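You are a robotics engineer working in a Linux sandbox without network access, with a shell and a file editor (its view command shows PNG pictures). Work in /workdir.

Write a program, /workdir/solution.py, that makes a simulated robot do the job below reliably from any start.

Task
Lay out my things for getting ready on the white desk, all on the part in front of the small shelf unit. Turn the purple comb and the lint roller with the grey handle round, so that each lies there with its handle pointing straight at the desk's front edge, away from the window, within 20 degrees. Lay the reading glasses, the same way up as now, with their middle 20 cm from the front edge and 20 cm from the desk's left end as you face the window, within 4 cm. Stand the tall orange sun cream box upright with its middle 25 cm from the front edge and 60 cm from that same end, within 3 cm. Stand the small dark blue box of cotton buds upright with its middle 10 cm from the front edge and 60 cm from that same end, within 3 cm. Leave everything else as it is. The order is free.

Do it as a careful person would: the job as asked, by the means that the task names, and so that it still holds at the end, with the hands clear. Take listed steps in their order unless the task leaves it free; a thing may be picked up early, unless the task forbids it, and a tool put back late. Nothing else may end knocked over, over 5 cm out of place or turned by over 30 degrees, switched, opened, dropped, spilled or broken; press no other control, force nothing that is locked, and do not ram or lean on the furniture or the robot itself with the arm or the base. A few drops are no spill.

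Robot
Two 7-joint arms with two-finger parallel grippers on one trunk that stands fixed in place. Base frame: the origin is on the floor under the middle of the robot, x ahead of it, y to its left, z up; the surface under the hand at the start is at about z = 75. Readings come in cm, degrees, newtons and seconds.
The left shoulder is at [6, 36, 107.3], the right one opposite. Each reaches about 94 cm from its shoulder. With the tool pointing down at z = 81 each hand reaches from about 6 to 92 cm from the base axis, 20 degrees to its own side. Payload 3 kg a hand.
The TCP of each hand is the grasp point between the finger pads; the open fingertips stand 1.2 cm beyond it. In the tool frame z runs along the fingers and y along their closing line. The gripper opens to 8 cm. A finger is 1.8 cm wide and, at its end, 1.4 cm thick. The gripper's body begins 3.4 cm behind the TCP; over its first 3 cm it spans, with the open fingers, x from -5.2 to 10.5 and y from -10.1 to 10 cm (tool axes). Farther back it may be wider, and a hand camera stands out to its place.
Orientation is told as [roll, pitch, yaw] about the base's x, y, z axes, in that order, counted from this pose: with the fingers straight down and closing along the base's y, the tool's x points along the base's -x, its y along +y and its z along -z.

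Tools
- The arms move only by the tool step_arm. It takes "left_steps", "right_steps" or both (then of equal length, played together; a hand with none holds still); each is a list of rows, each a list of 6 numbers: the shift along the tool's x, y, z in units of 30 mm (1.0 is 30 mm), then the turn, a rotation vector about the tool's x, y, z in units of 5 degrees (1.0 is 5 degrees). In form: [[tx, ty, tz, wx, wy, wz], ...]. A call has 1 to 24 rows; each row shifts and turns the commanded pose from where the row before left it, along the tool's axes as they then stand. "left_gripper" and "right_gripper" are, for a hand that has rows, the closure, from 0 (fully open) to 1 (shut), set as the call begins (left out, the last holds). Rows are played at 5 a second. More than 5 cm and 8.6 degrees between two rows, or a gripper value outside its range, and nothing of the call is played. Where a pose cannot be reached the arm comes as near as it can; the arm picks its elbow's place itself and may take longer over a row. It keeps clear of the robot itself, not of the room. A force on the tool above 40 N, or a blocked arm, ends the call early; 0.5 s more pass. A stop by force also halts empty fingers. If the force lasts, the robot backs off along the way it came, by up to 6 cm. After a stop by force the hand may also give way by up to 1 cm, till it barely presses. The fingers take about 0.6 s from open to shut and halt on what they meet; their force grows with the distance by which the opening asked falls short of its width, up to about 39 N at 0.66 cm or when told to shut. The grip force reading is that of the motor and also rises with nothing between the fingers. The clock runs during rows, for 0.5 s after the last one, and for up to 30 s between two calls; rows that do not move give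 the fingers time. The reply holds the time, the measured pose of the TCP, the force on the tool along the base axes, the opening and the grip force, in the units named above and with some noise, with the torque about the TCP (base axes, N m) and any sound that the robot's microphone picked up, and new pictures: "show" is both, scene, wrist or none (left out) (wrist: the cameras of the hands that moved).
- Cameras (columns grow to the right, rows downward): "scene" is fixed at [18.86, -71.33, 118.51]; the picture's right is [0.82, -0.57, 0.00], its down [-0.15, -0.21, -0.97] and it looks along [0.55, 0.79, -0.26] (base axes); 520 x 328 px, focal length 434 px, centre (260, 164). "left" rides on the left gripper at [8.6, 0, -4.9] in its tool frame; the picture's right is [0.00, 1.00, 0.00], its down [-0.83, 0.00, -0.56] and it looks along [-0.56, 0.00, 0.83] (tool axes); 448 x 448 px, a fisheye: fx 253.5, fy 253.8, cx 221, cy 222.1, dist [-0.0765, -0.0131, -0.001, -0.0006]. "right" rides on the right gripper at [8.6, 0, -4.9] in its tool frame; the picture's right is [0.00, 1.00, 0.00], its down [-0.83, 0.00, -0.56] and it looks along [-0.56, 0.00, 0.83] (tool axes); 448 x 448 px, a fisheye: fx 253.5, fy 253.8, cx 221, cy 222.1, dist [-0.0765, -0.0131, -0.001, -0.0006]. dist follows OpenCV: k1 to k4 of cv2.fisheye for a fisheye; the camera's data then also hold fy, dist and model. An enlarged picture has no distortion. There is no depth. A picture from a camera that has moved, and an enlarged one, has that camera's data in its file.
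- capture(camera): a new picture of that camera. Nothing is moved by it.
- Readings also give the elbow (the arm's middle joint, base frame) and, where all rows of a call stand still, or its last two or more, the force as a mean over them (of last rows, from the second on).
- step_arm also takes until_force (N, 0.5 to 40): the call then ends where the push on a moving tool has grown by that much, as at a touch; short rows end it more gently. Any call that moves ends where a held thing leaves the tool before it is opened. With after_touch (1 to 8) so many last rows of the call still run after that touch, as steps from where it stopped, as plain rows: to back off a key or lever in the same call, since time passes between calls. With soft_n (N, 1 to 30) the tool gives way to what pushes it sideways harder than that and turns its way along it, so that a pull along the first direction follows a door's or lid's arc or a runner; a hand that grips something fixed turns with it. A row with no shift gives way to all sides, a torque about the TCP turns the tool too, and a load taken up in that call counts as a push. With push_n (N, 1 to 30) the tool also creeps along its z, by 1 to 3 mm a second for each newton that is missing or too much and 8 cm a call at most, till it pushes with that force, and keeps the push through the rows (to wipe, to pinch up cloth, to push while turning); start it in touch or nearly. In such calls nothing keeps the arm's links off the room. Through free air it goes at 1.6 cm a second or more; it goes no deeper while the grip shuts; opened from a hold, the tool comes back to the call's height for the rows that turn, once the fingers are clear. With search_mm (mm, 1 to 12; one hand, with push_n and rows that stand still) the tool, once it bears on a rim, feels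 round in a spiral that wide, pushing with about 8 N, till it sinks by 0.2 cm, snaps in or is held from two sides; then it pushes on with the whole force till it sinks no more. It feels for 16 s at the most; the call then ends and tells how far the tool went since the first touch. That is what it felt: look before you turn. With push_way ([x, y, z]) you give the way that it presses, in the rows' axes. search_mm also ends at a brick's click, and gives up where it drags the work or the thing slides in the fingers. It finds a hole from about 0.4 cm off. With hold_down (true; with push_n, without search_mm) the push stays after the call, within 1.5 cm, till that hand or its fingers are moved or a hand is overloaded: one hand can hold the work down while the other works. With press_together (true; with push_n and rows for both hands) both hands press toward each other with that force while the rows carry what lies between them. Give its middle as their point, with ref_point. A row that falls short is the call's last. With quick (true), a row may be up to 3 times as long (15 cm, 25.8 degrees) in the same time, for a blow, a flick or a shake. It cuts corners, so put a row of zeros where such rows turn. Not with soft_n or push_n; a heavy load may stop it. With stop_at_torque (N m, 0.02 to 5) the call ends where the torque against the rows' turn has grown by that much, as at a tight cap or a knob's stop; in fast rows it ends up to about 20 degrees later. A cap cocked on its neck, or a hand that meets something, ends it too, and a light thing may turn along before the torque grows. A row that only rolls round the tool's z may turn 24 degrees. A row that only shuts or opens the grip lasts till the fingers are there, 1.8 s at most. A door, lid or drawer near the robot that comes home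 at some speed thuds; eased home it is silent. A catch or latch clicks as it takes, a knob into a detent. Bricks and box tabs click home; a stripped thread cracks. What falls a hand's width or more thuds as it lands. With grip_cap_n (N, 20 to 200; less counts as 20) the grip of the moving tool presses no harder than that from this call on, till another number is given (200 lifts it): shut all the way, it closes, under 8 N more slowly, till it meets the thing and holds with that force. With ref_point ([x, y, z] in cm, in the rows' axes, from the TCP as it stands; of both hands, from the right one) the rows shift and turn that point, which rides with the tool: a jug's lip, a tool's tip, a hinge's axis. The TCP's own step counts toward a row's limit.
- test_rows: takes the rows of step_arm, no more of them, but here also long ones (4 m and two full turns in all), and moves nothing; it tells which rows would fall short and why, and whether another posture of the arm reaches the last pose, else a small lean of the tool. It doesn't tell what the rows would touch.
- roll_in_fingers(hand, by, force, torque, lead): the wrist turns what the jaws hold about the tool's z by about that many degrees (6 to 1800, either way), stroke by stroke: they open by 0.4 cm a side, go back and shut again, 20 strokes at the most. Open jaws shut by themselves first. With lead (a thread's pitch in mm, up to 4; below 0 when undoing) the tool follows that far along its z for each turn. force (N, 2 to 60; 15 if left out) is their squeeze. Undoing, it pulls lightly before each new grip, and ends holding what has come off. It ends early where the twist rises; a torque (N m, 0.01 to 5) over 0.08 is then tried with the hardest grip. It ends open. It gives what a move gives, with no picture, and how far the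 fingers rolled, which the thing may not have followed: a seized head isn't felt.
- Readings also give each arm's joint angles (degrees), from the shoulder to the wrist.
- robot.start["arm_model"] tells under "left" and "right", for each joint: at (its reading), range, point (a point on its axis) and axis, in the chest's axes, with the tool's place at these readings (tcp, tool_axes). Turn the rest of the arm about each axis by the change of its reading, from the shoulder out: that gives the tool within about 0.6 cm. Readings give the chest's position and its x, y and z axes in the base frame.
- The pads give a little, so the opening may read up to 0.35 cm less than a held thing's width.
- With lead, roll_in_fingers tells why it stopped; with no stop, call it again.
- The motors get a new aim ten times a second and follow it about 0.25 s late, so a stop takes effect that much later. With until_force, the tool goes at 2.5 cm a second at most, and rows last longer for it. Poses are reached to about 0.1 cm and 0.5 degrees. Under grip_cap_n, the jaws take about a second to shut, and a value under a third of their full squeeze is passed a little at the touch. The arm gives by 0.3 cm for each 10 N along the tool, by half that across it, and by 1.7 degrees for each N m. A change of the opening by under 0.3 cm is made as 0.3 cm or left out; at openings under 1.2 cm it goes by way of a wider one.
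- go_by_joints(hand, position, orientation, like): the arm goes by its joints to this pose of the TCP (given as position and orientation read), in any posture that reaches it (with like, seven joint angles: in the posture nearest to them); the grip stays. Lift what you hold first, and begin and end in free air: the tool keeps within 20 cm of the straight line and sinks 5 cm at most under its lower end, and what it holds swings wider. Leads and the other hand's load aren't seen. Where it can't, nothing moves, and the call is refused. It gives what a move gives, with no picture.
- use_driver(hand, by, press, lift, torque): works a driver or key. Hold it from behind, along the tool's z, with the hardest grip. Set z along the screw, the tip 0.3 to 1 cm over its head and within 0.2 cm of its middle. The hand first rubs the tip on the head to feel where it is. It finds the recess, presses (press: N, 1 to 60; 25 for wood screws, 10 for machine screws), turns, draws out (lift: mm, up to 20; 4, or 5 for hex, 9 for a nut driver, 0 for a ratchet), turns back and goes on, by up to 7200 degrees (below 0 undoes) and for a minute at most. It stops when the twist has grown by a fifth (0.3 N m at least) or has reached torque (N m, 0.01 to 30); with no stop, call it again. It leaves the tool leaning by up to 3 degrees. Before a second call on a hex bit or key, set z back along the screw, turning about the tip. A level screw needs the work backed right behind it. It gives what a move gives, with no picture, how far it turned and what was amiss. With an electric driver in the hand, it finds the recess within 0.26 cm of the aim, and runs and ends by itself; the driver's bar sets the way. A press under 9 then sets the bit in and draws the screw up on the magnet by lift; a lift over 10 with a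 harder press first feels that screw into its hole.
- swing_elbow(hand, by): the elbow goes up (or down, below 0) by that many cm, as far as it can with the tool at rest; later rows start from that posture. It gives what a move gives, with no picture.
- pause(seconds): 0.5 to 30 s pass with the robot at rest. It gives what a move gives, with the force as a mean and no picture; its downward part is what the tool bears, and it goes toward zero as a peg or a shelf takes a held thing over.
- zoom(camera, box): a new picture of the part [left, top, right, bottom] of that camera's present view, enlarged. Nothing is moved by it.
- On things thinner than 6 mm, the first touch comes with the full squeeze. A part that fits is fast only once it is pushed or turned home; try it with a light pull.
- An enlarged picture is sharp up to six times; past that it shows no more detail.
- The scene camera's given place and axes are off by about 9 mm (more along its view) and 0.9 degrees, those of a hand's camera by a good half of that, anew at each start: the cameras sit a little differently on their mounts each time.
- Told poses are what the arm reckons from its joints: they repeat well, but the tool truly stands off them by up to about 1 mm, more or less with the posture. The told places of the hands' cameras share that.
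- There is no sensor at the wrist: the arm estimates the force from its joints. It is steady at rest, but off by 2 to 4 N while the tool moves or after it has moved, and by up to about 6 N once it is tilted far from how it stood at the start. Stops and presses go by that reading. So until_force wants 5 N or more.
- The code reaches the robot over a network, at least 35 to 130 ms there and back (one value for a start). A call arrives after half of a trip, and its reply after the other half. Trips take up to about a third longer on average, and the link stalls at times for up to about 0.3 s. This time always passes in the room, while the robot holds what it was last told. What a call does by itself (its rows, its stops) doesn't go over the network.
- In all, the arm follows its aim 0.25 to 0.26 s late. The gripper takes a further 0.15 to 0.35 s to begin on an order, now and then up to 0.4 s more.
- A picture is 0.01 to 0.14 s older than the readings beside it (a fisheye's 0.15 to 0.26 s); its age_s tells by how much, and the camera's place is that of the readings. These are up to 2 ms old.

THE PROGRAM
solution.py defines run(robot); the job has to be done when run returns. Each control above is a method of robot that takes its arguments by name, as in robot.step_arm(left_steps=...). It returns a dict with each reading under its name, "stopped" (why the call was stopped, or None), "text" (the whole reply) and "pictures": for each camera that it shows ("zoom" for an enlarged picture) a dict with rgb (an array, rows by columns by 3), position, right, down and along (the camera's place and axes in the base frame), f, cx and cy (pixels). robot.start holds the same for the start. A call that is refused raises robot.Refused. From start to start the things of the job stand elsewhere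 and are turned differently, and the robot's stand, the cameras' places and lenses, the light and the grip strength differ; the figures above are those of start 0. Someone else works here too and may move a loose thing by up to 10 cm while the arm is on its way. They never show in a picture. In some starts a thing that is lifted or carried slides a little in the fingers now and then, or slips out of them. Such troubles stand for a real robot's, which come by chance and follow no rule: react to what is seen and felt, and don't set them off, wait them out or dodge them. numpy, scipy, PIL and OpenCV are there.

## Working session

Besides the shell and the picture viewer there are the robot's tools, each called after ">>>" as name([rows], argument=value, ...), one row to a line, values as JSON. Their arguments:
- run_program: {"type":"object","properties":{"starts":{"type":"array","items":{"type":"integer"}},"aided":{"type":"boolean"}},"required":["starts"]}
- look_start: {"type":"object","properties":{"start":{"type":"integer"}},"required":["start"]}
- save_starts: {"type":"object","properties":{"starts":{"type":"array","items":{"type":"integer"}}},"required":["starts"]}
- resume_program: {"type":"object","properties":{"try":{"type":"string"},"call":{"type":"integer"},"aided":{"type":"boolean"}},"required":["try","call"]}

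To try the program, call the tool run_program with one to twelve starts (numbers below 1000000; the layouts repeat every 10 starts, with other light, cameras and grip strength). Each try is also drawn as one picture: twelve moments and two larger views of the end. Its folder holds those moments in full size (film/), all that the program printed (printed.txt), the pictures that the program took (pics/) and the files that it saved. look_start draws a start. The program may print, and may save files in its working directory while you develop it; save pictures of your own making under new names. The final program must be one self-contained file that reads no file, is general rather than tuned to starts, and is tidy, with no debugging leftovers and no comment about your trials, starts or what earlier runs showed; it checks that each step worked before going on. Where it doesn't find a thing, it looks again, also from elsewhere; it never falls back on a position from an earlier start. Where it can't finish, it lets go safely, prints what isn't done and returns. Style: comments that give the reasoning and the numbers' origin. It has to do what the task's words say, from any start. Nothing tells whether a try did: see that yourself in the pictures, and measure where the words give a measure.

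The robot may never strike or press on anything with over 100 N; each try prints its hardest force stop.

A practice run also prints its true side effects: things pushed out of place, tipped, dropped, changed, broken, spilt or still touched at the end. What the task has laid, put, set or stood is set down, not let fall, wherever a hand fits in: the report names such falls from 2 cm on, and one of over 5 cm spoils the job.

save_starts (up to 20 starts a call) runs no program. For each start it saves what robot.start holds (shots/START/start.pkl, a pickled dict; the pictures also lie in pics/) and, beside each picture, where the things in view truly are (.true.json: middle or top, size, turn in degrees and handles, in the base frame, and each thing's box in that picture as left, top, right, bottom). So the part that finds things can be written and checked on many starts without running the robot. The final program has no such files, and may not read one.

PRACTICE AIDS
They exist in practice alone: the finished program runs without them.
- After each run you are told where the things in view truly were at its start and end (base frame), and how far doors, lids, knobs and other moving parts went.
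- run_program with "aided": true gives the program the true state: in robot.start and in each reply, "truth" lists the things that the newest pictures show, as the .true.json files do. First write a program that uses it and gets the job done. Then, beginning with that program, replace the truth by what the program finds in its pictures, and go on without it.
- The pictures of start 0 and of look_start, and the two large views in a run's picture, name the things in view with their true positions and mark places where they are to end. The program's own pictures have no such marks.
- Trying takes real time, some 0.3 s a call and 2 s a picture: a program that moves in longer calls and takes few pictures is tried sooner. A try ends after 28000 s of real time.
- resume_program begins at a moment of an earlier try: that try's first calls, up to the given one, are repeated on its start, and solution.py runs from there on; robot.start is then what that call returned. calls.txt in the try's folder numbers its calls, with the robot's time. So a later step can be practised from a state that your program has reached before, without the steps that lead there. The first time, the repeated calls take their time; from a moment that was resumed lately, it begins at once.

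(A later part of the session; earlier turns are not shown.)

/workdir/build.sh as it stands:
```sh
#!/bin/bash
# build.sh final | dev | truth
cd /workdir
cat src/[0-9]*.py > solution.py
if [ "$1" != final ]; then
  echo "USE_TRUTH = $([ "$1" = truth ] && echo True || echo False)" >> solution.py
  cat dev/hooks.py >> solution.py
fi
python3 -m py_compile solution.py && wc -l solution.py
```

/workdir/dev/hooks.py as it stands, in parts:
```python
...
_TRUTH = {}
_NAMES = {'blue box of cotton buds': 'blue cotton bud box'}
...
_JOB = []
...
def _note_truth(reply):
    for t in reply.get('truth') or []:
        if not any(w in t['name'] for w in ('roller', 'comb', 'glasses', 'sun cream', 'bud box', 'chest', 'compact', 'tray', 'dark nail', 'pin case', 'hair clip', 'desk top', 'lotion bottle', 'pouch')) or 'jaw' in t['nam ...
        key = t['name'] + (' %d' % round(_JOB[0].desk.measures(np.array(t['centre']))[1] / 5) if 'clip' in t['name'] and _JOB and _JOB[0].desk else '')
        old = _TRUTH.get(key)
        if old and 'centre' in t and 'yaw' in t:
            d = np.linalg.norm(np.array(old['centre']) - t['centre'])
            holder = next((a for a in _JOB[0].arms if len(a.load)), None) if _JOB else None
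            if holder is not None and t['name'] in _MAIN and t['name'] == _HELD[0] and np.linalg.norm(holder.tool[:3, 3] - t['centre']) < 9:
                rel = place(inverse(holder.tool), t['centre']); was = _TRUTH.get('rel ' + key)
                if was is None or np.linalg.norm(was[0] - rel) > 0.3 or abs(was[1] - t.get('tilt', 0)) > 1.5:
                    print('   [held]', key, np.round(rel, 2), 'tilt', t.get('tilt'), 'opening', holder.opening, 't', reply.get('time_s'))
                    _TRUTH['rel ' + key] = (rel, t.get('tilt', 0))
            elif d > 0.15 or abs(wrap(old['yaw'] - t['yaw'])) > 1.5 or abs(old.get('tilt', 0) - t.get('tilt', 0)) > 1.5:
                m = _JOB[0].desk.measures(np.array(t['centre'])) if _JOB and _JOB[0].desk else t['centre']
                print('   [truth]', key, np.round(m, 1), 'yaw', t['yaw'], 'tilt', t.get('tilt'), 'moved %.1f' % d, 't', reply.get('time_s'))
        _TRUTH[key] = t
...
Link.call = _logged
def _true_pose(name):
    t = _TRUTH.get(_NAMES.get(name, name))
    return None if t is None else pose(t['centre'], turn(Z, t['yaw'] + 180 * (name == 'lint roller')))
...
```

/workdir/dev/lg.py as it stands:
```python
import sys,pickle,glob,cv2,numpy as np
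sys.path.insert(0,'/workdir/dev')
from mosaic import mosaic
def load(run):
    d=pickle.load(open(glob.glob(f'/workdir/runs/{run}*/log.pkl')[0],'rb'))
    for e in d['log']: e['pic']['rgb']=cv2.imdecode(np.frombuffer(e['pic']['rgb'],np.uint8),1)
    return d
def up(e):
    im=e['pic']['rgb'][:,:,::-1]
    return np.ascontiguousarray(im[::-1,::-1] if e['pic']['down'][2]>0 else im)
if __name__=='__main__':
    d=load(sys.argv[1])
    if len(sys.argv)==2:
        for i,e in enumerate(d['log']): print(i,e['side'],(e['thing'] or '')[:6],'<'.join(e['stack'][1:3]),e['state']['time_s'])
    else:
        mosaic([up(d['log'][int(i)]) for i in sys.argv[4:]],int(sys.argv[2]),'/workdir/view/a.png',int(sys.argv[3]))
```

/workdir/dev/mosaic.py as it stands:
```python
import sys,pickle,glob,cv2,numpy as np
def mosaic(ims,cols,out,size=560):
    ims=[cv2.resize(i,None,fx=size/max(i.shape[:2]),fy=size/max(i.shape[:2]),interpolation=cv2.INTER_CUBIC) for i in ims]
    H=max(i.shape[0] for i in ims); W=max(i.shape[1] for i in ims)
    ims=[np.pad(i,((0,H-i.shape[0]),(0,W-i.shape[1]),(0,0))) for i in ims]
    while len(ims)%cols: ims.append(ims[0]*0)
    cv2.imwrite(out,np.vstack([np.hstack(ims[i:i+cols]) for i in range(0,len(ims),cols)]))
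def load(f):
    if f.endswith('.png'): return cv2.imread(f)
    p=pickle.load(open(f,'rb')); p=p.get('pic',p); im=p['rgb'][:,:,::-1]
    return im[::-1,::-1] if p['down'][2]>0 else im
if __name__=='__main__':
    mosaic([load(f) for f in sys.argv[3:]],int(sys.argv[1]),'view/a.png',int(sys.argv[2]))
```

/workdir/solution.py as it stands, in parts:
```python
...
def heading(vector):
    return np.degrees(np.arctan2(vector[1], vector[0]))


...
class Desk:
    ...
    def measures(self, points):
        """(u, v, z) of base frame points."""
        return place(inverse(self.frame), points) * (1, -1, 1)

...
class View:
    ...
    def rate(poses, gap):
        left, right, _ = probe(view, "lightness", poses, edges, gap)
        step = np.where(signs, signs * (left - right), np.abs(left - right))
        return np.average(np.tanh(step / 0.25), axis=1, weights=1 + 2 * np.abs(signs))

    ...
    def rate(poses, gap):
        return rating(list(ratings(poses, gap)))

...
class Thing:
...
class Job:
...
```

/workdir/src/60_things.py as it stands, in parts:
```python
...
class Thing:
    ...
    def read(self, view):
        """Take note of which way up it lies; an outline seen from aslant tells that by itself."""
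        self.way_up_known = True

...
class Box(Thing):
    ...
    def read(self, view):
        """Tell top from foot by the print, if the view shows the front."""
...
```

```bash
cd /workdir && cat src/70_plan.py src/75_eyes.py src/80_job.py
```

```text
# ----------------------------------------------------------------------------
# Choosing an arm, a grasp, a place and the postures in between.
# ----------------------------------------------------------------------------

HOVER = 3.0  # a thing is this far over the desk before it is lowered by touch


@dataclass
class Plan:
    cost: float
    arm: Arm
    grasp: Grasp
    goal: np.ndarray    # the thing's pose at its place
    ready: np.ndarray   # posture at the grasp's standoff
    grip: np.ndarray    # posture at the grasp
    carry: list         # postures from the lifted thing to the hover over its place
    then: object = None  # the other hand's plan, if the thing is handed over at the hover


def steps_through(marks):
    return [step for first, second in zip(marks, marks[1:])
            if max(apart(first, second)) > 0.01 for step in between(first, second, 4, 15)]


def lift_way(thing, grasp):
    """Tool poses that free the thing: straight up, and away from the shelf toward the front."""
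    way = [shifted(grasp.tool(thing.pose), max(grasp.rise, HOVER) * Z)]
    beyond = thing.desk.measures(place(thing.pose, corners(thing.size)))[:, 0].max() - (SHELF_FRONT - 4)
    if beyond > 1:
        way.append(shifted(way[0], -beyond * thing.desk.inward))
    return way


def carry_ways(start, lowered):
    """(cost, tool poses) from a lifted grasp to the hover over its place: low ways first."""
    hover = shifted(lowered, HOVER * Z)
    swing = Rotation.from_matrix(hover[:3, :3] @ start[:3, :3].T).as_rotvec(degrees=True)
    for (rank, height), other_way in itertools.product(enumerate((0, 4, 9, 15, 21)), (0, 1)):
        end = shifted(hover, height * Z)
        begin = shifted(start, max(0.0, end[2, 3] - start[2, 3]) * Z)
        marks = [start, begin, end, hover]
        if other_way:  # the wrist may have room only for the longer turn
            if np.linalg.norm(swing) < 100 or abs(swing[2]) < 0.9 * np.linalg.norm(swing):
                continue
            halfway = turn(swing, 0.5) @ turn(Z, 180) @ start[:3, :3]
            marks.insert(2, pose((begin[:3, 3] + end[:3, 3]) / 2, halfway))
        yield 1.5 * rank + other_way, steps_through(marks) or [hover]


def retreat_from(tool):
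    """Back along the fingers until they are off the thing, then up."""
    back = shifted(tool, -5 * tool[:3, 2])
    return [back, shifted(back, 6 * Z)]


def plan_transfer(mover, thing, grasps, goals, arms):
    """The cheapest way to bring a thing to one of the goals, all of it checked for reach and room."""
    obstacles = mover.obstacles(thing)
    neighbours = [block for other in mover.things if other is not thing for block in other.blocks()]

    def room(tools, balls, blocks=obstacles):
        return clearance(place_balls(np.array(tools), balls), blocks).min()

    def strain(arm, way):
        """A cost for coming near joint limits; prohibitive for postures that are not safe."""
        spare = arm.spare(way).min(1)
        gaps = mover.gaps(arm, way[:, ::2].reshape(-1, 7), thing, hand=False, other_arm=False)
        safe = (spare > 4) & (gaps.reshape(len(way), -1).min(1) > 1.0)
        return np.where(safe, np.maximum(0, 18 - spare) ** 2 / 25, np.inf)

    def lets_go_freely(goal, grasp):
        leaving = [goal @ grasp.held] + retreat_from(goal @ grasp.held)
        return room(leaving, hand_balls(grasp.opening)) > 0.05 and room(leaving, HAND) > 0.7

    goals = sorted((goal for goal in goals if room([goal[1]], thing.balls(), neighbours) > 1.0), key=lambda goal: goal[0])
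    best = None
    limit = np.inf
    for grasp in sorted(grasps, key=lambda grasp: grasp.cost):
        if grasp.cost + 3 >= limit:  # 3: about the least that travel and posture add
            break
        tool = grasp.tool(thing.pose)
        way_in = between(tool, shifted(tool, grasp.standoff), 4, 15)
        lifts = lift_way(thing, grasp)
        if room([tool] + way_in, hand_balls(grasp.opening), neighbours if grasp.in_tray else obstacles) < 0.05:
            continue
        free_goals = [(cost, goal) for cost, goal in goals if lets_go_freely(goal, grasp)]
        loaded = np.vstack([hand_balls(grasp.width), place_balls(inverse(grasp.held), thing.balls())])
        need = np.clip(room(lifts[-1:], loaded) - 0.1, 0.3, 1.5)  # it may start close to a neighbour
        for arm in arms if free_goals else ():
            joints = arm.postures(tool)
            if not len(joints):
                continue
            coming, comes = arm.follow(joints, way_in)
            rising, rises = arm.follow(joints, steps_through([tool] + lifts))
            pick = strain(arm, np.concatenate([joints[:, None], coming, rising], 1))
            pick += grasp.cost + np.linalg.norm(coming[:, -1] - arm.joints, axis=1) * 0.7
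            keep = [i for i in np.argsort(pick) if comes[i] and rises[i] and pick[i] < limit][:6]
            for goal_cost, goal in free_goals if keep else ():
                lowered = goal @ grasp.held
                ways = (way for way in carry_ways(lifts[-1], lowered) if room(way[1], loaded) >= need)
                for way_cost, way in itertools.islice(ways, 2 * arm.within_reach(lowered)):
                    if pick[keep[0]] + goal_cost + way_cost >= limit:
                        break
                    carrying, carries = arm.follow(rising[keep, -1], way, relax=3)
                    ending, ends = arm.follow(carrying[:, -1], [lowered] + retreat_from(lowered))
                    cost = pick[keep] + goal_cost + way_cost + strain(arm, np.concatenate([carrying, ending], 1))
                    cost[~(carries & ends)] = np.inf
                    i = int(np.argmin(cost))
                    if cost[i] < limit:
                        limit = cost[i]
                        best = Plan(limit, arm, grasp, goal, coming[keep[i], -1], joints[keep[i]], list(carrying[i]))
    return best


def meetings(mover, thing, giver, held, taker, taken):
    """Poses of the thing in the air that suit two hands, the best first: low, over the desk, near both."""
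    rng = np.random.default_rng(4)
    places = mover.desk.at(*grid((14, 6, -4), (22, 39, 54, 68), DESK_Z + np.array([10, 15, 21])).T)
    poses = np.tile(np.eye(4), (4000, 1, 1))
    poses[:, :3, 3] = rng.choice(places, len(poses))
    poses[:, :3, :3] = Rotation.from_quat(rng.normal(size=(len(poses), 4))).as_matrix()
    u, _, z = mover.desk.measures(poses[:, :3, 3]).T
    cost = (z - DESK_Z) / 25 + np.maximum(0, 10 - u) / 15
    for arm, tools in ((giver, poses @ held), (taker, poses @ taken)):
        outward = tools[:, :3, 3] - arm.shoulder
        cost += np.maximum(0, np.linalg.norm(outward, axis=1) - 70) / 20
        cost -= (tools[:, :3, 2] * unit(unit(outward) - 0.4 * Z)).sum(1)
        cost[clearance(place_balls(tools, HAND), mover.obstacles(thing)) < 4] = np.inf
    order = np.argsort(cost)
    return poses[order[np.isfinite(cost[order])][:12]]


def plan_handover(mover, thing, goals):
    """A plan for one hand to lift the thing and for the other to take it over by a new grasp."""
    trial = copy.copy(thing)
    stage = copy.copy(mover)
    stage.things = [other for other in mover.things if other is not thing]
    for grasp, giver in itertools.product(sorted(thing.grasps(), key=lambda grasp: grasp.cost), mover.arms):
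        taker = mover.other(giver)
        if not len(giver.postures(grasp.tool(thing.pose))):
            continue
        for taken in thing.takeovers(grasp.held)[:2]:
            for meeting in meetings(mover, thing, giver, grasp.held, taker, taken.held):
                if not len(taker.postures(meeting @ taken.held, 16)):
                    continue
                first = plan_transfer(mover, thing, [grasp], [(0, shifted(meeting, -HOVER * Z))], [giver])
                if first is None:
                    continue
                trial.pose = meeting
                taken.standoff = -9 * meeting[:3, :3] @ taken.held[:3, 2]
                first.then = plan_transfer(stage, trial, [taken], goals, [taker])
                if first.then and arms_apart(giver, first.carry[-1], taker, [first.then.ready, first.then.grip]):
                    return first
    return None


def arms_apart(arm, joints, partner, partner_joints):
    """Whether two arms keep clear of each other; their hands do so by the choice of grasps."""
    mine, theirs = arm.shape(joints), partner.shape(np.array(partner_joints))
    pairs = [(np.concatenate(mine[:2], 1), np.concatenate(theirs, 1)), (mine[2], np.concatenate(theirs[:2], 1))]
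    return min(ball_gaps(first, second).min() for first, second in pairs) > 3


def plan_for(mover, thing):
    """The next move for a thing: to its place, or else to where a second move can get it there."""
    others = [other for other in mover.things if other is not thing]
    for goals in (thing.goals(others), thing.stopovers(others)):
        if isinstance(thing, Glasses) and not thing.upright():
            # No grasp that a flat frame offers could stand it up: a finger would be underneath.
            plan = plan_handover(mover, thing, goals)
        else:
            plan = plan_transfer(mover, thing, thing.grasps(), goals, mover.arms)
        if plan:
            return plan
    raise NoWay("there is no way to take it and put it down")


# ----------------------------------------------------------------------------
# Looking.  Only the hands' cameras are used: they get close, and their places
# can be corrected by the fingers that they see.
# ----------------------------------------------------------------------------

# Where to look from, as (u, v, z) of the camera and of its target.  Aimed toward
# the shelf, the camera has its fingers before the shelf and not before the desk.
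DESK_LOOKOUTS = [((6, 39, 121), (24, 39, 75)), ((4, 34, 120), (14, 36, 75)), ((6, 22, 108), (24, 24, 75)),
                 ((6, 58, 108), (24, 58, 75)), ((-4, 40, 102), (32, 40, 78))]
SHELF_LOOKOUTS = [((19, 37, 119), (38, 37, 101)), ((14, 36, 117), (36, 36, 100)), ((18, 50, 118), (38, 38, 100))]
GOOD_CALIBRATION = 0.68  # the fingers' lines rate over this when they are truly found
GOOD_OUTLINE = 0.65      # and so do the desk's edges


class Eyes:
    def __init__(self, link, mover):
        self.link, self.mover = link, mover
        self.start_pictures = link.robot.start["pictures"]
        self.calibration = {arm.side: 0.0 for arm in mover.arms}
        self.desk_views = [self.calibrated(self.start_pictures[arm.side], arm) for arm in mover.arms]

    def calibrated(self, picture, arm):
        """The view of a whole picture; until the camera's place is well known it is measured anew in each."""
        if self.calibration[arm.side] < GOOD_CALIBRATION and arm.opening > 3 and not len(arm.load):
            known, arm.camera_shift = arm.camera_shift, None
            rated, shift = camera_shift(View(picture, arm))
            arm.camera_shift = shift if rated > self.calibration[arm.side] else known
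            self.calibration[arm.side] = max(rated, self.calibration[arm.side])
        return View(picture, arm)

    def picture(self, arm, subject=None):
        """A picture from the hand at rest; enlarged on the subject's points if they are small in it."""
        self.link.call("pause", seconds=0.5)  # a picture may be 0.26 s old
        if subject is not None:
            whole = View(self.start_pictures[arm.side])
            whole.frame = arm.tool @ CAMERA_MOUNT
            pixels = whole.project(subject)
            half = max(np.ptp(pixels, axis=0).max() / 2, 40)  # 40: as far as enlarging stays sharp
            middle = (pixels.min(0) + pixels.max(0)) / 2
            # A larger box would show no more detail, and the fisheye's rim enlarges badly.
            if half < 110 and np.abs(middle - whole.centre).max() + half < 195:
                box = [int(round(edge)) for edge in (*(middle - half), *(middle + half))]
                return View(self.link.call("zoom", camera=arm.side, box=box)["pictures"]["zoom"], arm)
        return self.calibrated(self.link.call("capture", camera=arm.side)["pictures"][arm.side], arm)

    def look_from(self, camera, target):
        """Bring a hand's camera to a place, looking at a target; gives that arm or None."""
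        ahead = unit(unit(target - camera) * (1, 1, 0) + 0.2 * unit(target * (1, 1, 0)))
        rolls = [turn(Z, swing) @ ahead + 0.5 * Z for swing in (0, 40, -40)]
        arms = sorted(self.mover.arms, key=lambda arm: np.linalg.norm(arm.shoulder - camera))
        arm = self.mover.take_up([(arm, tool_looking(camera, target, way * roll))
                                  for way in (1, -1) for roll in rolls for arm in arms])
        if arm and self.mover.hides(self.mover.other(arm), camera, target):
            self.mover.park(self.mover.other(arm))
        return arm

    def lookouts(self, places):
        """Takes a camera to each of these lookouts in turn, and yields its arm."""
        for camera, target in places:
            arm = self.look_from(self.mover.desk.at(*camera), self.mover.desk.at(*target))
            if arm:
                yield arm

    def find_desk(self):
        """Find the desk from where the hands start, looking round if need be; gives an overview of it."""
        rated, desk = find_desk(self.desk_views)
        for azimuth in (0, 35, -35, 65):
            if rated < GOOD_OUTLINE:
                arm = self.look_from(turn(Z, azimuth) @ (42, 0, 130), turn(Z, azimuth) @ (62, 0, DESK_Z))
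                if arm:
                    self.desk_views.append(self.picture(arm))
                    rated, desk = find_desk(self.desk_views[-3:])
        if rated < GOOD_OUTLINE:
            raise Setback("the desk was not found")
        self.mover.desk = desk
        for arm in self.lookouts(DESK_LOOKOUTS):
            overview = self.picture(arm)
            rated, desk = find_desk(self.desk_views + [overview], desk)
            if rated >= GOOD_OUTLINE:
                self.mover.desk = desk
            return overview
        raise Setback("no hand gets over the desk")

    def spot(self, thing, arm, wide=None):
        """Find a thing from where this hand is: close up where it is expected, else anywhere in sight.

        Gives the view that showed it, or None.
        """
        def close_up():
            view = self.picture(arm, place(thing.pose, corners(thing.size + 5)))
            return view, thing.find([view])

        view, found = close_up() if thing.pose is not None else (wide, None)
        if found is None:
            if view is None or view.lens is None:
                view = wide or self.picture(arm)
            found = thing.find([view])
            if found is not None and np.linalg.norm(view.origin - found[:3, 3]) > 22:
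                thing.pose = found
                view, found = close_up()
        thing.seen_at(found)
        return None if found is None else view

    def locate(self, thing):
        """Look for a thing from one lookout after the other."""
        on_shelf = thing.shelf and not thing.fallen and (thing.last is None or not thing.on_desk_before())
        for places in (SHELF_LOOKOUTS, DESK_LOOKOUTS) if on_shelf else (DESK_LOOKOUTS[:3], SHELF_LOOKOUTS * bool(thing.shelf), DESK_LOOKOUTS[3:]):
            for arm in self.lookouts(places):
                view = self.spot(thing, arm)
                if view:
                    return view
        raise NoWay("it is nowhere to be seen")

    def examine(self, thing):
        """See which way up a thing has landed, from aslant before its two long sides."""
        views = []
        sides = [thing.pose[:3, axis] for axis in (1, 2) if abs(thing.pose[2, axis]) < 0.5]
        sides = sorted((way * sides[0] for way in (1, -1)), key=lambda side: side @ thing.desk.inward)
        flat_box = isinstance(thing, Box) and abs(thing.pose[2, 1]) > 0.9  # only the upper face can be read
        for side in sides:
            for swing, slope in itertools.product((0, 30, -30, 52, -52), (70,) if flat_box else (32, 48)):
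                sight = turn(Z, swing) @ side * np.cos(np.radians(slope)) + Z * np.sin(np.radians(slope))
                arm = self.look_from(thing.pose[:3, 3] + 27 * sight, thing.pose[:3, 3])
                if arm:
                    views.append(self.picture(arm, place(thing.pose, corners(thing.size + 4))))
                    found = thing.find(views)
                    thing.seen_at(thing.pose if found is None else found)
                    thing.read(views[-1])
                    break
            if thing.way_up_known or (views and flat_box):
                return


# ----------------------------------------------------------------------------
# The job.
# ----------------------------------------------------------------------------

TOUCH = 6.0   # N; the force estimate is off by up to 4 N while the hand moves
ROUNDS = 4    # over all the things; what is blocked in one round may be free in the next
ATTEMPTS = 6  # on one thing in one round


class Job:
    def __init__(self, robot):
        self.link = Link(robot)
        self.mover = Mover([Arm(self.link, side) for side in ("left", "right")])
        self.eyes = Eyes(self.link, self.mover)
        self.things, self.troubles = [], {}

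    def others(self, thing):
        return [other for other in self.things if other is not thing]

    # Handling

    def approach(self, thing, plan):
        """Bring the open fingers round the thing, looking at it on the way."""
        arm, grasp = plan.arm, plan.grasp
        if abs(arm.opening - grasp.opening) > 0.3:
            arm.fingers(grasp.opening)
        self.mover.travel(arm, plan.ready)
        for part in thing.looks:
            expected = thing.pose
            if part < 1:
                arm.reach(shifted(grasp.tool(expected), part * grasp.standoff), until_force=10)
            if not self.eyes.spot(thing, arm) or np.max(np.divide(apart(thing.pose, expected), (1.6, 12))) > 1:
                arm.line(shifted(grasp.tool(expected), grasp.standoff))
                raise Setback("it is not where it was")
        tool = grasp.tool(thing.pose)
        try:
            if not grasp.in_tray:  # the last stretch runs along the fingers
                arm.reach(shifted(tool, -4.5 * tool[:3, 2]), until_force=10)
            else:
                arm.reach(shifted(tool, thing.looks[-1] * grasp.standoff))
            if isinstance(thing, Comb):  # feel for the desk, then clear it by 1 mm
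                arm.reach(shifted(tool, 0.5 * Z), 1.0, until_force=10)
                arm.line(shifted(tool, -0.5 * Z), 0.1, until_force=TOUCH)
                arm.line(shifted(arm.tool, 0.1 * Z))
            else:
                arm.reach(tool, 0.5, until_force=8)
        except Setback:
            self.withdraw(thing, arm, shifted(tool, grasp.standoff))
            raise

    def withdraw(self, thing, arm, standoff):
        """Back off from a grasp that failed; the thing may have been pushed."""
        arm.line(shifted(arm.tool, standoff[:3, 3] - arm.tool[:3, 3]), 1.0)
        self.eyes.spot(thing, arm)

    def grip(self, thing, arm, grasp):
        arm.fingers(0, thing.force)
        if abs(arm.opening - grasp.width) > 0.6:
            arm.fingers(grasp.opening)
            return False
        arm.load = place_balls(inverse(grasp.held), thing.balls())
        arm.held = grasp.held
        return True

    def carry(self, thing, plan):
        """Lift the thing clear and bring it to the hover over its goal."""
        arm = plan.arm
        first, *rest = lift_way(thing, plan.grasp)
        thing.pose = None
        arm.reach(first, 0.7, until_force=14)
        for target in rest:
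            arm.reach(target)
        self.mover.go_along(arm, self.mover.shortened(arm, plan.carry, thing))
        if arm.opening < plan.grasp.width / 2:
            raise Setback("it has slipped out")

    def hand_over(self, thing, plan):
        giver, taker, grasp = plan.arm, plan.then.arm, plan.then.grasp
        if abs(taker.opening - grasp.opening) > 0.3:
            taker.fingers(grasp.opening)
        self.mover.travel(taker, plan.then.ready)
        at = giver.tool @ inverse(giver.held)
        try:
            taker.reach(grasp.tool(at), 0.5, until_force=8)
            if not self.grip(thing, taker, grasp):
                raise Setback("the second hand has missed it")
        except Setback:
            taker.line(shifted(taker.tool, grasp.standoff))
            raise
        giver.let_go(plan.grasp.opening)
        giver.reach(shifted(giver.tool, -9 * giver.tool[:3, 2]), 1.0)
        self.mover.park(giver)
        thing.pose = at

    def set_down(self, thing, plan):
        """Lower the thing until the desk is felt, let go, and see how it stands."""
        arm = plan.arm
        if isinstance(thing, Box):  # only a box has to be quite upright as it is let go
            arm.held = thing.in_hand(self.eyes.picture(arm), arm.held)
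        lowered = plan.goal @ arm.held
        arm.reach(shifted(lowered, HOVER * Z), 1.0)
        # Slowly for the last 8 mm, since a stop takes a quarter of a second.
        touched = (arm.line(shifted(lowered, 0.8 * Z), 0.5, until_force=TOUCH)
                   or arm.line(shifted(lowered, -1.5 * Z), 0.1, until_force=TOUCH))
        if arm.opening < plan.grasp.width / 2:
            raise Setback("it has slipped out")
        if not touched:
            raise Setback("the desk was not felt")
        arm.let_go(plan.grasp.opening)
        thing.pose, thing.last, thing.fallen = plan.goal, plan.goal, False
        for target in retreat_from(arm.tool):
            arm.reach(target)
        self.eyes.spot(thing, arm)

    def transfer(self, thing, plan):
        self.approach(thing, plan)
        if not self.grip(thing, plan.arm, plan.grasp):
            self.withdraw(thing, plan.arm, shifted(plan.arm.tool, plan.grasp.standoff))
            raise Setback("the fingers have missed it")
        self.carry(thing, plan)
        if plan.then:
            self.hand_over(thing, plan)
            plan = plan.then
            self.carry(thing, plan)
        self.set_down(thing, plan)

    def free_hands(self, thing):
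        """After a setback: put down what is still held, or note that it fell, and get the hands clear."""
        for arm in self.mover.arms:
            if len(arm.load):
                thing.pose, thing.last = None, arm.tool @ inverse(arm.held)
                if arm.opening > 0.6:  # still held: straight down until it bears on something
                    height = place_balls(arm.tool, arm.load)[:, 2].min() - DESK_Z
                    arm.line(shifted(arm.tool, -(height + 1) * Z), 0.3, until_force=TOUCH)
                thing.fallen = True
                thing.lose_track()
                arm.let_go(FULL_OPENING if isinstance(thing, Box) else 5.0)
                for target in retreat_from(arm.tool):
                    arm.line(target, until_force=12)

    # The order of work

    def work_on(self, thing):
        """Move a thing until it is seen to be laid out; gives up for this round if there is no way."""
        for attempt in range(ATTEMPTS + 1):
            try:
                if thing.pose is None:
                    self.eyes.locate(thing)
                if not thing.way_up_known:
                    self.eyes.examine(thing)
                thing.done = not thing.fallen and thing.laid_out(self.others(thing))
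                if thing.done or attempt == ATTEMPTS:
                    return
                self.transfer(thing, plan_for(self.mover, thing))
            except Setback as setback:
                print(f"{thing.name}: {setback}")
                self.troubles[thing.name] = str(setback)
                holding = any(len(arm.load) for arm in self.mover.arms)
                self.free_hands(thing)
                if isinstance(setback, NoWay) and not holding:
                    thing.hemmed_in = True
                    return

    def check_all(self):
        """Look over the desk: a thing may have rolled on, or been moved, since it was laid out."""
        for arm in self.eyes.lookouts(DESK_LOOKOUTS):
            wide = self.eyes.picture(arm)
            for thing in self.things:
                if thing.pose is not None and thing.on_desk():
                    self.eyes.spot(thing, arm, wide)
            for thing in self.things:
                thing.done = (thing.done and thing.pose is not None and thing.laid_out(self.others(thing)))
            return

    def run(self):
        overview = self.eyes.find_desk()
        desk = self.mover.desk
        # Comb and roller first, which clears the three spots.  The glasses are in the
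        # hand's way to the orange box, and the blue box stands before that.
        self.things = self.mover.things = [Roller(desk), Comb(desk), Glasses(desk), WideBox(desk), TallBox(desk)]
        for thing in self.things[:2]:
            thing.seen_at(thing.find([overview]))
        for _ in range(ROUNDS):
            for thing in self.things:
                if not thing.done:
                    self.work_on(thing)
            self.check_all()
            if all(thing.done for thing in self.things):
                return

    def finish(self):
        """Take the hands away and tell what is left."""
        for arm in self.mover.arms:
            try:
                self.mover.park(arm)
            except Setback as setback:
                print(setback)
        for thing in self.things:
            if not thing.done:
                print(f"Not done: {thing.name} ({self.troubles.get(thing.name, 'not seen at its place')})")
        if self.things and all(thing.done for thing in self.things):
            print("All five things are laid out.")


def run(robot):
    job = Job(robot)
    try:
        job.run()
    except Setback as setback:
        print(f"Not done: {setback}")
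    job.finish()
```

```bash
cd /workdir && cat dev/core.py dev/sel.py dev/t8.py dev/t14.py; ls; ls runs 2>/dev/null | head -50
```

```text
import sys,glob
sys.path.insert(0,'/workdir/dev')
exec(''.join(open(f).read() for f in sorted(glob.glob('/workdir/src/[0-9]*.py'))))
from sel import load, runs, up
from mosaic import mosaic
np.set_printoptions(precision=2, suppress=True, linewidth=200)
class FakeRobot:
    def __init__(s,start): s.start=start
def view_of(d,e,error=None):
    link=Link(FakeRobot(d['start'])); link.readings=e['state']
    arm=Arm(link,e['side']); arm.camera_shift=error
    v=View(e['pic'],arm); v.arm=arm
    return v
def truth_of(e,name):
    name={'blue box of cotton buds':'blue cotton bud box'}.get(name,name)
    return next((t for t in e['truth'] or [] if t['name']==name),None)
def true_pose(e,name):
    t=truth_of(e,name)
    return None if t is None else pose(t['centre'],turn(Z,t['yaw']+180*(name=='lint roller')))
def true_desk(d):
    for tr in [d['start'].get('truth')]+[e['truth'] for e in d['log']]:
        for t in tr or []:
            if t['name']=='window desk top':
                a=t['yaw']+90
                return Desk(np.array(t['top'])-turn(Z,a)@[16.7,-39,0],a)
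def draw(v,pts,col=(0,0,255),im=None,k=2):
    im=cv2.resize(v.rgb[:,:,::-1],None,fx=k,fy=k,interpolation=cv2.INTER_CUBIC) if im is None else im
    for p in v.project(pts).reshape(-1,2): cv2.circle(im,tuple((((p+0.5)*k-0.5)*8).round().astype(int).clip(-99999,99999).tolist()),10,col,-1,cv2.LINE_AA,3)
    return im
def start_views(st):
    d=dict(start=st); vs=[]
    for side in ('left','right'):
        e=dict(pic=st['pictures'][side],side=side,state=st)
        r,s=camera_shift(view_of(d,e)); vs.append(view_of(d,e,s)); vs[-1].r=r; vs[-1].s=s
    return vs
def calibrated(d):
    vs=start_views(d['start']); d['shift']=dict(left=vs[0].s,right=vs[1].s)
    return lambda e: view_of(d,e,d['shift'][e['side']])
import sys,glob,pickle,cv2,numpy as np
sys.path.insert(0,'/workdir/dev')
from mosaic import mosaic
from lg import up
def load(path):
    d=pickle.load(open(path+'/log.pkl','rb'))
    for e in d['log']: e['pic']['rgb']=cv2.imdecode(np.frombuffer(e['pic']['rgb'],np.uint8),1)
    return d
def runs(pat): return [p for q in pat.split(',') for p in sorted(glob.glob(f'/workdir/runs/{q}*')) if glob.glob(p+'/log.pkl')]
if __name__=='__main__':
    ims=[]
    for p in runs(sys.argv[1]):
        d=load(p)
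        es=[e for e in d['log'] if eval(sys.argv[4],dict(e=e,s=e['stack'],t=e['thing'] or ''))]
        if len(sys.argv)>5: es=[es[int(i)] for i in sys.argv[5].split(',') if int(i)<len(es)]
        ims+=[up(e) for e in es]
    print(len(ims)); mosaic(ims,int(sys.argv[2]),'/workdir/view/a.png',int(sys.argv[3]))
exec(open('/workdir/dev/core.py').read())
import time,pickle,json
def start_views(st):
    d=dict(start=st); vs=[]
    for side in ('left','right'):
        e=dict(pic=st['pictures'][side],side=side,state=st)
        r,s=camera_shift(view_of(d,e)); vs.append(view_of(d,e,s)); vs[-1].r=r; vs[-1].s=s
    return vs
if __name__=='__main__':
  for i in range(20):
    st=pickle.load(open(f'/workdir/shots/{i}/start.pkl','rb'))
    tr=[t for f in glob.glob(f'/workdir/shots/{i}/pics/*.true.json') for t in (lambda j: j if isinstance(j,list) else j.get('things',j))(json.load(open(f)))]
    td=true_desk(dict(start=dict(truth=tr),log=[]))
    vs=start_views(st)
    t=time.time(); r,dk=find_desk(vs)
    print(i,'cal %.2f %.2f'%(vs[0].r,vs[1].r),vs[0].s,vs[1].s,'desk %.2f'%r, td.measures(dk.at(0,0))[:2], td.measures(dk.at(0,60))[:2],'%.2f'%(dk.azimuth-td.azimuth),'%.1fs'%(time.time()-t))
  for p in runs('006'):
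    d=load(p); vs=start_views(d['start']); td=true_desk(d)
    for e in d['log'][0],d['log'][-1]:
        v=view_of(d,e,vs[e['side']=='right'].s)
        r,dk=find_desk([v],td)
        print(p[-2:],'desk %.2f'%r, td.measures(dk.at(0,0))[:2], td.measures(dk.at(0,60))[:2],'%.2f'%(dk.azimuth-td.azimuth))
exec(open('/workdir/dev/core.py').read())
rows=[]
for name,size in (('blue box of cotton buds',(7.2,2.6,7.8)),('orange sun cream box',(4.2,2.8,14.2))):
    c=[]
    for p in runs('005,006,008'):
        d=load(p); V=calibrated(d)
        for i,e in enumerate(d['log']):
            t=truth_of(e,name)
            if e['side']=='scene' or t is None or t['tilt']>1: continue
            T=true_pose(e,name); v=V(e); eye=place(inverse(T),v.origin)
            F=place(T,grid((-.45*size[0],.45*size[0]),(-size[1]/2,),(-.45*size[2],.45*size[2])))
            if eye[1]>-3 or not v.sees(F).all(): continue
            res=np.linalg.norm(np.diff(v.project(F[:2]),axis=0))/size[2]
            c.append((res*(1 if t['centre'][2]<90 else 0.6),v,T,eye))
    c.sort(key=lambda a:-a[0]); ims=[]
    for res,v,T,eye in c[:60:6]:
        k=26; xs=np.arange(-size[0]/2,size[0]/2,1/k); zs=np.arange(size[2]/2,-size[2]/2,-1/k)
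        P=xs[None,:,None]*X+zs[:,None,None]*Z-size[1]/2*Y
        im=v.sample(v.rgb,place(T,P))[:,:,::-1]; im=(255*(im/255.)**0.6).astype(np.uint8); ims.append(np.pad(im,((2,2),(2,2),(0,0))))
    r=np.hstack(ims); rows.append(np.pad(r,((0,0),(0,2000-r.shape[1]),(0,0))))
cv2.imwrite('view/a.png',np.vstack(rows))
__pycache__
build.sh
dev
pics
runs
shots
solution.py
src
start0
view
002_start1
003_start3
004_start1
005_start0
006_start11
006_start12
006_start13
006_start14
006_start15
006_start16
007_start14
008_start12
008_start14
008_start20
008_start27
008_start28
008_start29
009_start11
010_start11
011_start11
```

```bash
cd /workdir && python3 - <<'E'
s=open('dev/hooks.py').read()
s=s.replace('_JOB[0].desk','_JOB[0].mover.desk').replace('_JOB[0].arms','_JOB[0].mover.arms')
i=s.index('def _true_pose'); 
s=s[:i]+'''_plan_for = plan_for
def plan_for(mover, thing):
    t0 = _time.process_time()
    plan = _plan_for(mover, thing)
    if VERBOSE: print('  plan', thing.name[:12], plan.arm.side, 'cost %.1f' % plan.cost, 'goal', np.round(mover.desk.measures(plan.goal[:3, 3]), 1), 'up %.1f' % plan.goal[2, 2], 'handover' * bool(plan.then), '%.1fs' % (_time.process_time() - t0))
    return plan
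_find = Thing.find
def _find_logged(self, views):
    found = _find(self, views)
    if VERBOSE:
        t = _TRUTH.get(_NAMES.get(self.name, self.name))
        if found is None:
            print('  find', self.name[:12], 'None', 'expected' * (self.pose is not None))
        else:
            r = self.rate(views)(found[None], 0.15)[0]
            err = '' if t is None else 'err %s %.0f' % (np.round(found[:3, 3] - t['centre'], 1), (heading(found[:3, 0]) - t['yaw'] + 90) % 180 - 90)
            if t is None or VERBOSE > 1 or np.linalg.norm(found[:3, 3] - t['centre']) > 0.5 or r < self.least + 0.08:
                print('  find', self.name[:12], '%.2f' % r, np.round(self.desk.measures(found[:3, 3]), 1), 'up %.1f' % found[2, 2], err)
    return found
Thing.find = _find_logged
_run = run
_init = Job.__init__
def _job_init(self, robot):
    _JOB.append(self)
    _init(self, robot)
    _note_truth(robot.start)
Job.__init__ = _job_init
def run(robot):
    np.set_printoptions(precision=2, suppress=True, linewidth=200)
    if 'left' not in (robot.start.get('pictures') or {}) or 'right' not in robot.start['pictures']:
        robot.start['pictures'] = {side: robot.capture(camera=side)['pictures'][side] for side in ('left', 'right')}
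    try:
        _run(robot)
    finally:
        start = dict(robot.start)
        _pickle.dump(dict(start=start, log=_LOG), open('log.pkl', 'wb'))
        print('cpu %.0f s, robot %.0f s' % (_time.process_time(), _JOB[0].link.readings['time_s']))
'''
s=s.replace("arm = next((a for a in _JOB[0].mover.arms if a.side == side), None) if _JOB else None","arm = next((a for a in _JOB[0].mover.arms if a.side == side), None) if _JOB and hasattr(_JOB[0], 'mover') else None")
open('dev/hooks.py','w').write(s)
open('build.sh','w').write('''#!/bin/bash
# build.sh final | dev [verbosity] [extra file]
cd /workdir
cat src/[0-9]*.py > solution.py
if [ "$1" != final ]; then
  echo "VERBOSE = ${2:-1}" >> solution.py
  cat dev/hooks.py >> solution.py
  [ -n "$3" ] && cat "$3" >> solution.py
fi
python3 -m py_compile solution.py && wc -l solution.py
''')
E
./build.sh dev 2 && python3 -m pyflakes solution.py 2>&1 | head; python3 dev/t8.py 2>&1 | tail -34
```

```text
1939 solution.py
python3.13: No module named pyflakes
0 cal 0.75 0.85 [-0.13  0.29  0.09] [-0.45  0.08  0.57] desk 0.95 [ 0.37 -0.26] [ 0.34 59.74] -0.03 1.0s
1 cal 0.86 0.80 [-0.29  0.01  0.03] [-0.24  0.21  1.44] desk 0.96 [-0.25  0.26] [-0.1  60.26] 0.15 1.0s
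2 cal 0.79 0.84 [ 0.15  0.33 -0.44] [-0.29 -0.04  0.62] desk 0.97 [-0.32  0.34] [ 0.12 60.34] 0.42 1.0s
3 cal 0.74 0.79 [-0.01 -0.04  0.07] [ 0.26 -0.16 -0.64] desk 0.94 [0.45 0.09] [ 0.17 60.09] -0.27 0.9s
4 cal 0.76 0.83 [ 0.86 -0.32 -0.18] [ 0.3  -0.26 -0.38] desk 0.92 [-0.16 -0.08] [ 0.33 59.92] 0.47 0.9s
5 cal 0.71 0.87 [-0.1  -0.19  0.01] [ 0.1  0.5 -0.2] desk 0.98 [ 0.34 -0.08] [-0.02 59.92] -0.34 0.9s
6 cal 0.77 0.83 [ 0.18 -0.39  0.25] [0.55 0.48 0.07] desk 0.95 [-0.45  0.08] [-0.3  60.08] 0.15 0.9s
7 cal 0.78 0.85 [-0.28 -0.28 -0.02] [-0.19 -0.16  0.15] desk 0.84 [-0.2  0.3] [-0.17 60.3 ] 0.03 0.9s
8 cal 0.75 0.89 [-0.46  0.18  0.67] [-0.57  0.43  1.24] desk 0.97 [0.  0.3] [-0.28 60.3 ] -0.27 0.9s
9 cal 0.80 0.83 [-0.04  0.15  0.84] [ 0.12 -0.15  0.55] desk 0.97 [0.16 0.37] [ 0.2  60.37] 0.03 0.9s
10 cal 0.73 0.86 [-0.4   0.1   0.43] [-0.01 -0.05  0.35] desk 0.95 [-0.08 -0.09] [-0.03 59.91] 0.04 0.9s
11 cal 0.84 0.80 [ 0.5   0.29 -0.25] [ 0.12  0.07 -0.6 ] desk 0.94 [-0.68 -0.13] [-0.8  59.87] -0.11 1.0s
12 cal 0.80 0.86 [ 0.4  -0.14  0.42] [ 0.01 -0.01  0.59] desk 0.97 [-0.16  0.24] [-0.08 60.24] 0.07 1.0s
13 cal 0.76 0.75 [-0.97 -0.22  0.88] [ 0.16 -0.07 -0.89] desk 0.92 [-0.42  0.05] [ 0.32 60.05] 0.71 0.9s
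14 cal 0.78 0.87 [0.13 0.38 0.59] [-0.18  0.12  0.34] desk 0.83 [-0.13 -0.28] [ 0.3  59.72] 0.41 0.9s
15 cal 0.71 0.90 [ 0.05 -0.03  0.57] [ 0.17  0.57 -0.45] desk 0.96 [-0.2   0.03] [-0.17 60.03] 0.03 0.9s
16 cal 0.79 0.82 [0.38 0.08 0.36] [-0.46 -0.15  1.15] desk 0.92 [ 0.35 -0.44] [ 0.31 59.56] -0.04 1.0s
17 cal 0.75 0.84 [ 0.61 -0.42 -0.86] [0.69 0.11 0.32] desk 0.92 [-0.39  0.27] [ 0.02 60.27] 0.39 0.9s
18 cal 0.73 0.87 [-0.37  0.12 -0.12] [-0.4   0.16  0.73] desk 0.96 [0.34 0.42] [-0.14 60.42] -0.45 0.9s
19 cal 0.74 0.84 [ 0.03 -0.07  0.45] [-0.83 -0.21  0.93] desk 0.94 [-0.2  -0.27] [-0.2  59.73] 0.00 0.9s
11 desk 0.98 [-0.96  0.99] [-0.3  60.99] 0.63
11 desk 0.98 [-0.55  0.59] [-0.51 60.59] 0.03
12 desk 0.97 [0.27 0.13] [-0.09 60.12] -0.34
12 desk 0.98 [0.22 0.17] [-0.06 60.17] -0.26
13 desk 0.97 [-0.01 -0.54] [ 0.03 59.46] 0.04
13 desk 0.98 [-0.01 -0.58] [ 0.03 59.42] 0.04
14 desk 0.97 [ 0.15 -0.05] [-0.01 59.95] -0.16
14 desk 0.98 [ 0.08 -0.12] [ 0.06 59.88] -0.02
15 desk 0.97 [-0.07 -0.27] [ 0.07 59.73] 0.14
15 desk 0.97 [ 0.02 -0.31] [ 0.06 59.69] 0.04
16 desk 0.98 [ 0.19 -0.13] [-0.12 59.87] -0.30
16 desk 0.98 [ 0.16 -0.09] [-0.04 59.91] -0.19
```

>>> run_program(starts=[0], aided=true)

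```text
start 0: the program ran to its end; ended at 252 s after 172 calls; force stops 0; side effects: none; picture: runs/012_start0/film.png
truly, at the start (base frame, cm): purple comb middle [63.9, 12.5, 75.2], turned -36.0 degrees; window desk top top [68.5, 5.0, 75.0], turned -90.0 degrees; lint roller middle [62.8, -6.5, 77.6], turned 115.0 degrees; reading glasses middle [85.2, 15.3, 103.9], turned -60.0 degrees; orange sun cream box middle [91.3, 2.3, 97.5], turned -90.0 degrees; blue cotton bud box middle [88.2, 1.4, 94.3], turned -90.0 degrees; nail polish cap middle [88.7, -5.3, 96.6], turned -90.0 degrees; purple notebook middle [93.1, -23.5, 94.1], turned -88.0 degrees; white deodorant cap middle [95.9, -8.7, 101.4], turned -90.0 degrees; cream notebook middle [92.7, -23.1, 93.1], turned -91.0 degrees; black hair clip jaw middle [86.2, -4.9, 91.7], turned to -0.0 degrees (shut 0.0, open 55.0); black notebook middle [92.3, -22.7, 91.9], turned -89.0 degrees; dark nail polish middle [88.7, -5.3, 93.2], turned -90.0 degrees; grey notebook middle [91.9, -22.3, 90.6], turned -90.0 degrees; teal powder cap middle [96.1, -3.4, 103.3], turned -90.0 degrees; white compact middle [87.5, 12.7, 102.1], turned -83.0 degrees
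truly, at the end (base frame, cm): purple comb middle [68.5, 13.5, 75.2], turned -179.0 degrees; window desk top top [68.5, 5.0, 75.0], turned -90.0 degrees; lint roller middle [68.5, -1.5, 77.6], turned 0.0 degrees; reading glasses middle [71.6, 25.1, 76.4], turned -44.0 degrees; orange sun cream box middle [75.6, -15.6, 82.1], turned -91.0 degrees; blue cotton bud box middle [62.3, -15.7, 78.9], turned -95.0 degrees
truly, parts that move: black hair clip jaw turns from 0 (shut) to 55 (open) degrees: -0 at the start, -0 to -0 on the way, -0 at the end; brown hair clip jaw turns from 0 (shut) to 55 (open) degrees: -0 at the start, -0 to -0 on the way, -0 at the end; upper pink drawer slides from 0 (shut) to 90 (open) mm: 0 at the start, 0 to 0 on the way, 0 at the end; black hair clip jaw turns from 0 (shut) to 55 (open) degrees: -0 at the start, -0 to -0 on the way, -0 at the end; black hair clip jaw turns from 0 (shut) to 55 (open) degrees: -0 at the start, -0 to -0 on the way, -0 at the end; brown binder clip jaw turns from 0 (shut) to 35 (open) degrees: -0 at the start, -0 to -0 on the way, -0 at the end; black binder clip jaw turns from 0 (shut) to 35 (open) degrees: -0 at the start, -0 to -0 on the way, -0 at the end; lower pink drawer slides from 0 (shut) to 90 (open) mm: 0 at the start, 0 to 0 on the way, 0 at the end
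 -1
purple comb: the fingers have missed it
  plan purple comb left cost 0.2 goal [16.  31.  75.2] up 1.0  0.1s
  find purple comb 0.97 [ 6.2 36.8 75.2] up 1.0 err [ 0.3 -0.1  0. ] -0
  find purple comb 0.97 [ 6.1 36.8 75.2] up 1.0 err [ 0.2 -0.1  0. ] -0
   [held] purple comb [ 2.38 -0.47  1.1 ] tilt 0 opening 1.22 t 86.0
  find purple comb 0.98 [16.  30.9 75.2] up 1.0 err [-0.3  0.1 -0. ] -0
  find reading glas 0.68 [ 33.   29.2 103.9] up 1.0 err [-0.   0.1  0. ] 1
  plan reading glas left cost 7.4 goal [20.  20.  76.4] up 1.0  0.2s
  find reading glas 0.57 [ 33.4  30.  103.9] up 1.0 err [ 0.4 -0.6  0. ] -1
   [held] reading glasses [ 0.92 -0.01  0.15] tilt 0 opening 2.02 t 127.2
  find reading glas 0.64 [19.7 19.7 76.5] up 1.0 err [ 0.3 -0.3  0.1] 2
  find blue box of  0.97 [36.1 42.8 94.3] up 1.0 err [0.2 0.4 0. ] -1
  find blue box of  1.00 [36.1 42.8 94.3] up 1.0 err [0.1 0.4 0. ] -0
  plan blue box of  left cost 1.9 goal [10.  60.  78.9] up 1.0  0.1s
  find blue box of  0.96 [35.8 43.1 94.3] up 1.0 err [-0.1  0.2 -0. ] -1
  find blue box of  0.98 [35.9 43.1 94.3] up 1.0 err [-0.   0.2 -0. ] -1
   [truth] blue cotton bud box [35.9 43.  94.3] yaw -90.0 tilt 0 moved 0.2 t 165.0
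   [held] blue cotton bud box [-2.86  0.04  1.44] tilt 1 opening 7.18 t 168.2
  find blue box of  0.97 [ 9.9 60.2 78.9] up 1.0 err [-0.  0.  0.] -0
  find orange sun c 0.90 [39.2 42.1 97.5] up 1.0 err [0.2 0.3 0. ] 2
  find orange sun c 0.96 [39.2 42.  97.5] up 1.0 err [ 0.2  0.3 -0. ] -1
  plan orange sun c left cost 2.6 goal [25.  60.  82.1] up 1.0  0.2s
  find orange sun c 1.00 [38.9 42.4 97.5] up 1.0 err [-0.1  0.   0. ] -1
  find orange sun c 1.00 [39.  42.3 97.5] up 1.0 err [-0.   0.1  0. ] 1
   [held] orange sun cream box [-4.55  0.03  3.66] tilt 1 opening 4.12 t 214.5
   [held] orange sun cream box [-4.59  0.03  3.72] tilt 7 opening 4.12 t 221.8
   [held] orange sun cream box [-5.37  0.13  2.79] tilt 3 opening 6.42 t 227.4
   [truth] orange sun cream box [23.3 60.2 82.1] yaw -91.0 tilt 1 moved 0.4 t 228.7
  find orange sun c 1.00 [23.2 60.2 82.1] up 1.0 err [-0. -0. -0.] 0
  find lint roller 0.75 [16.7 45.6 77.6] up 1.0 err [ 0.5  0.4 -0. ] 1
  find purple comb 0.99 [16.8 30.5 75.2] up 1.0 err [ 0.5  0.5 -0. ] 1
  find reading glas 0.68 [19.8 18.9 76.5] up 1.0 err [0.4 0.5 0.1] -0
  find blue box of  0.91 [10.6 59.6 78.9] up 1.0 err [0.7 0.6 0. ] 1
  find orange sun c 0.97 [23.8 59.6 82.1] up 1.0 err [ 0.6  0.6 -0. ] 2
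All five things are laid out.
cpu 10 s, robot 252 s
```

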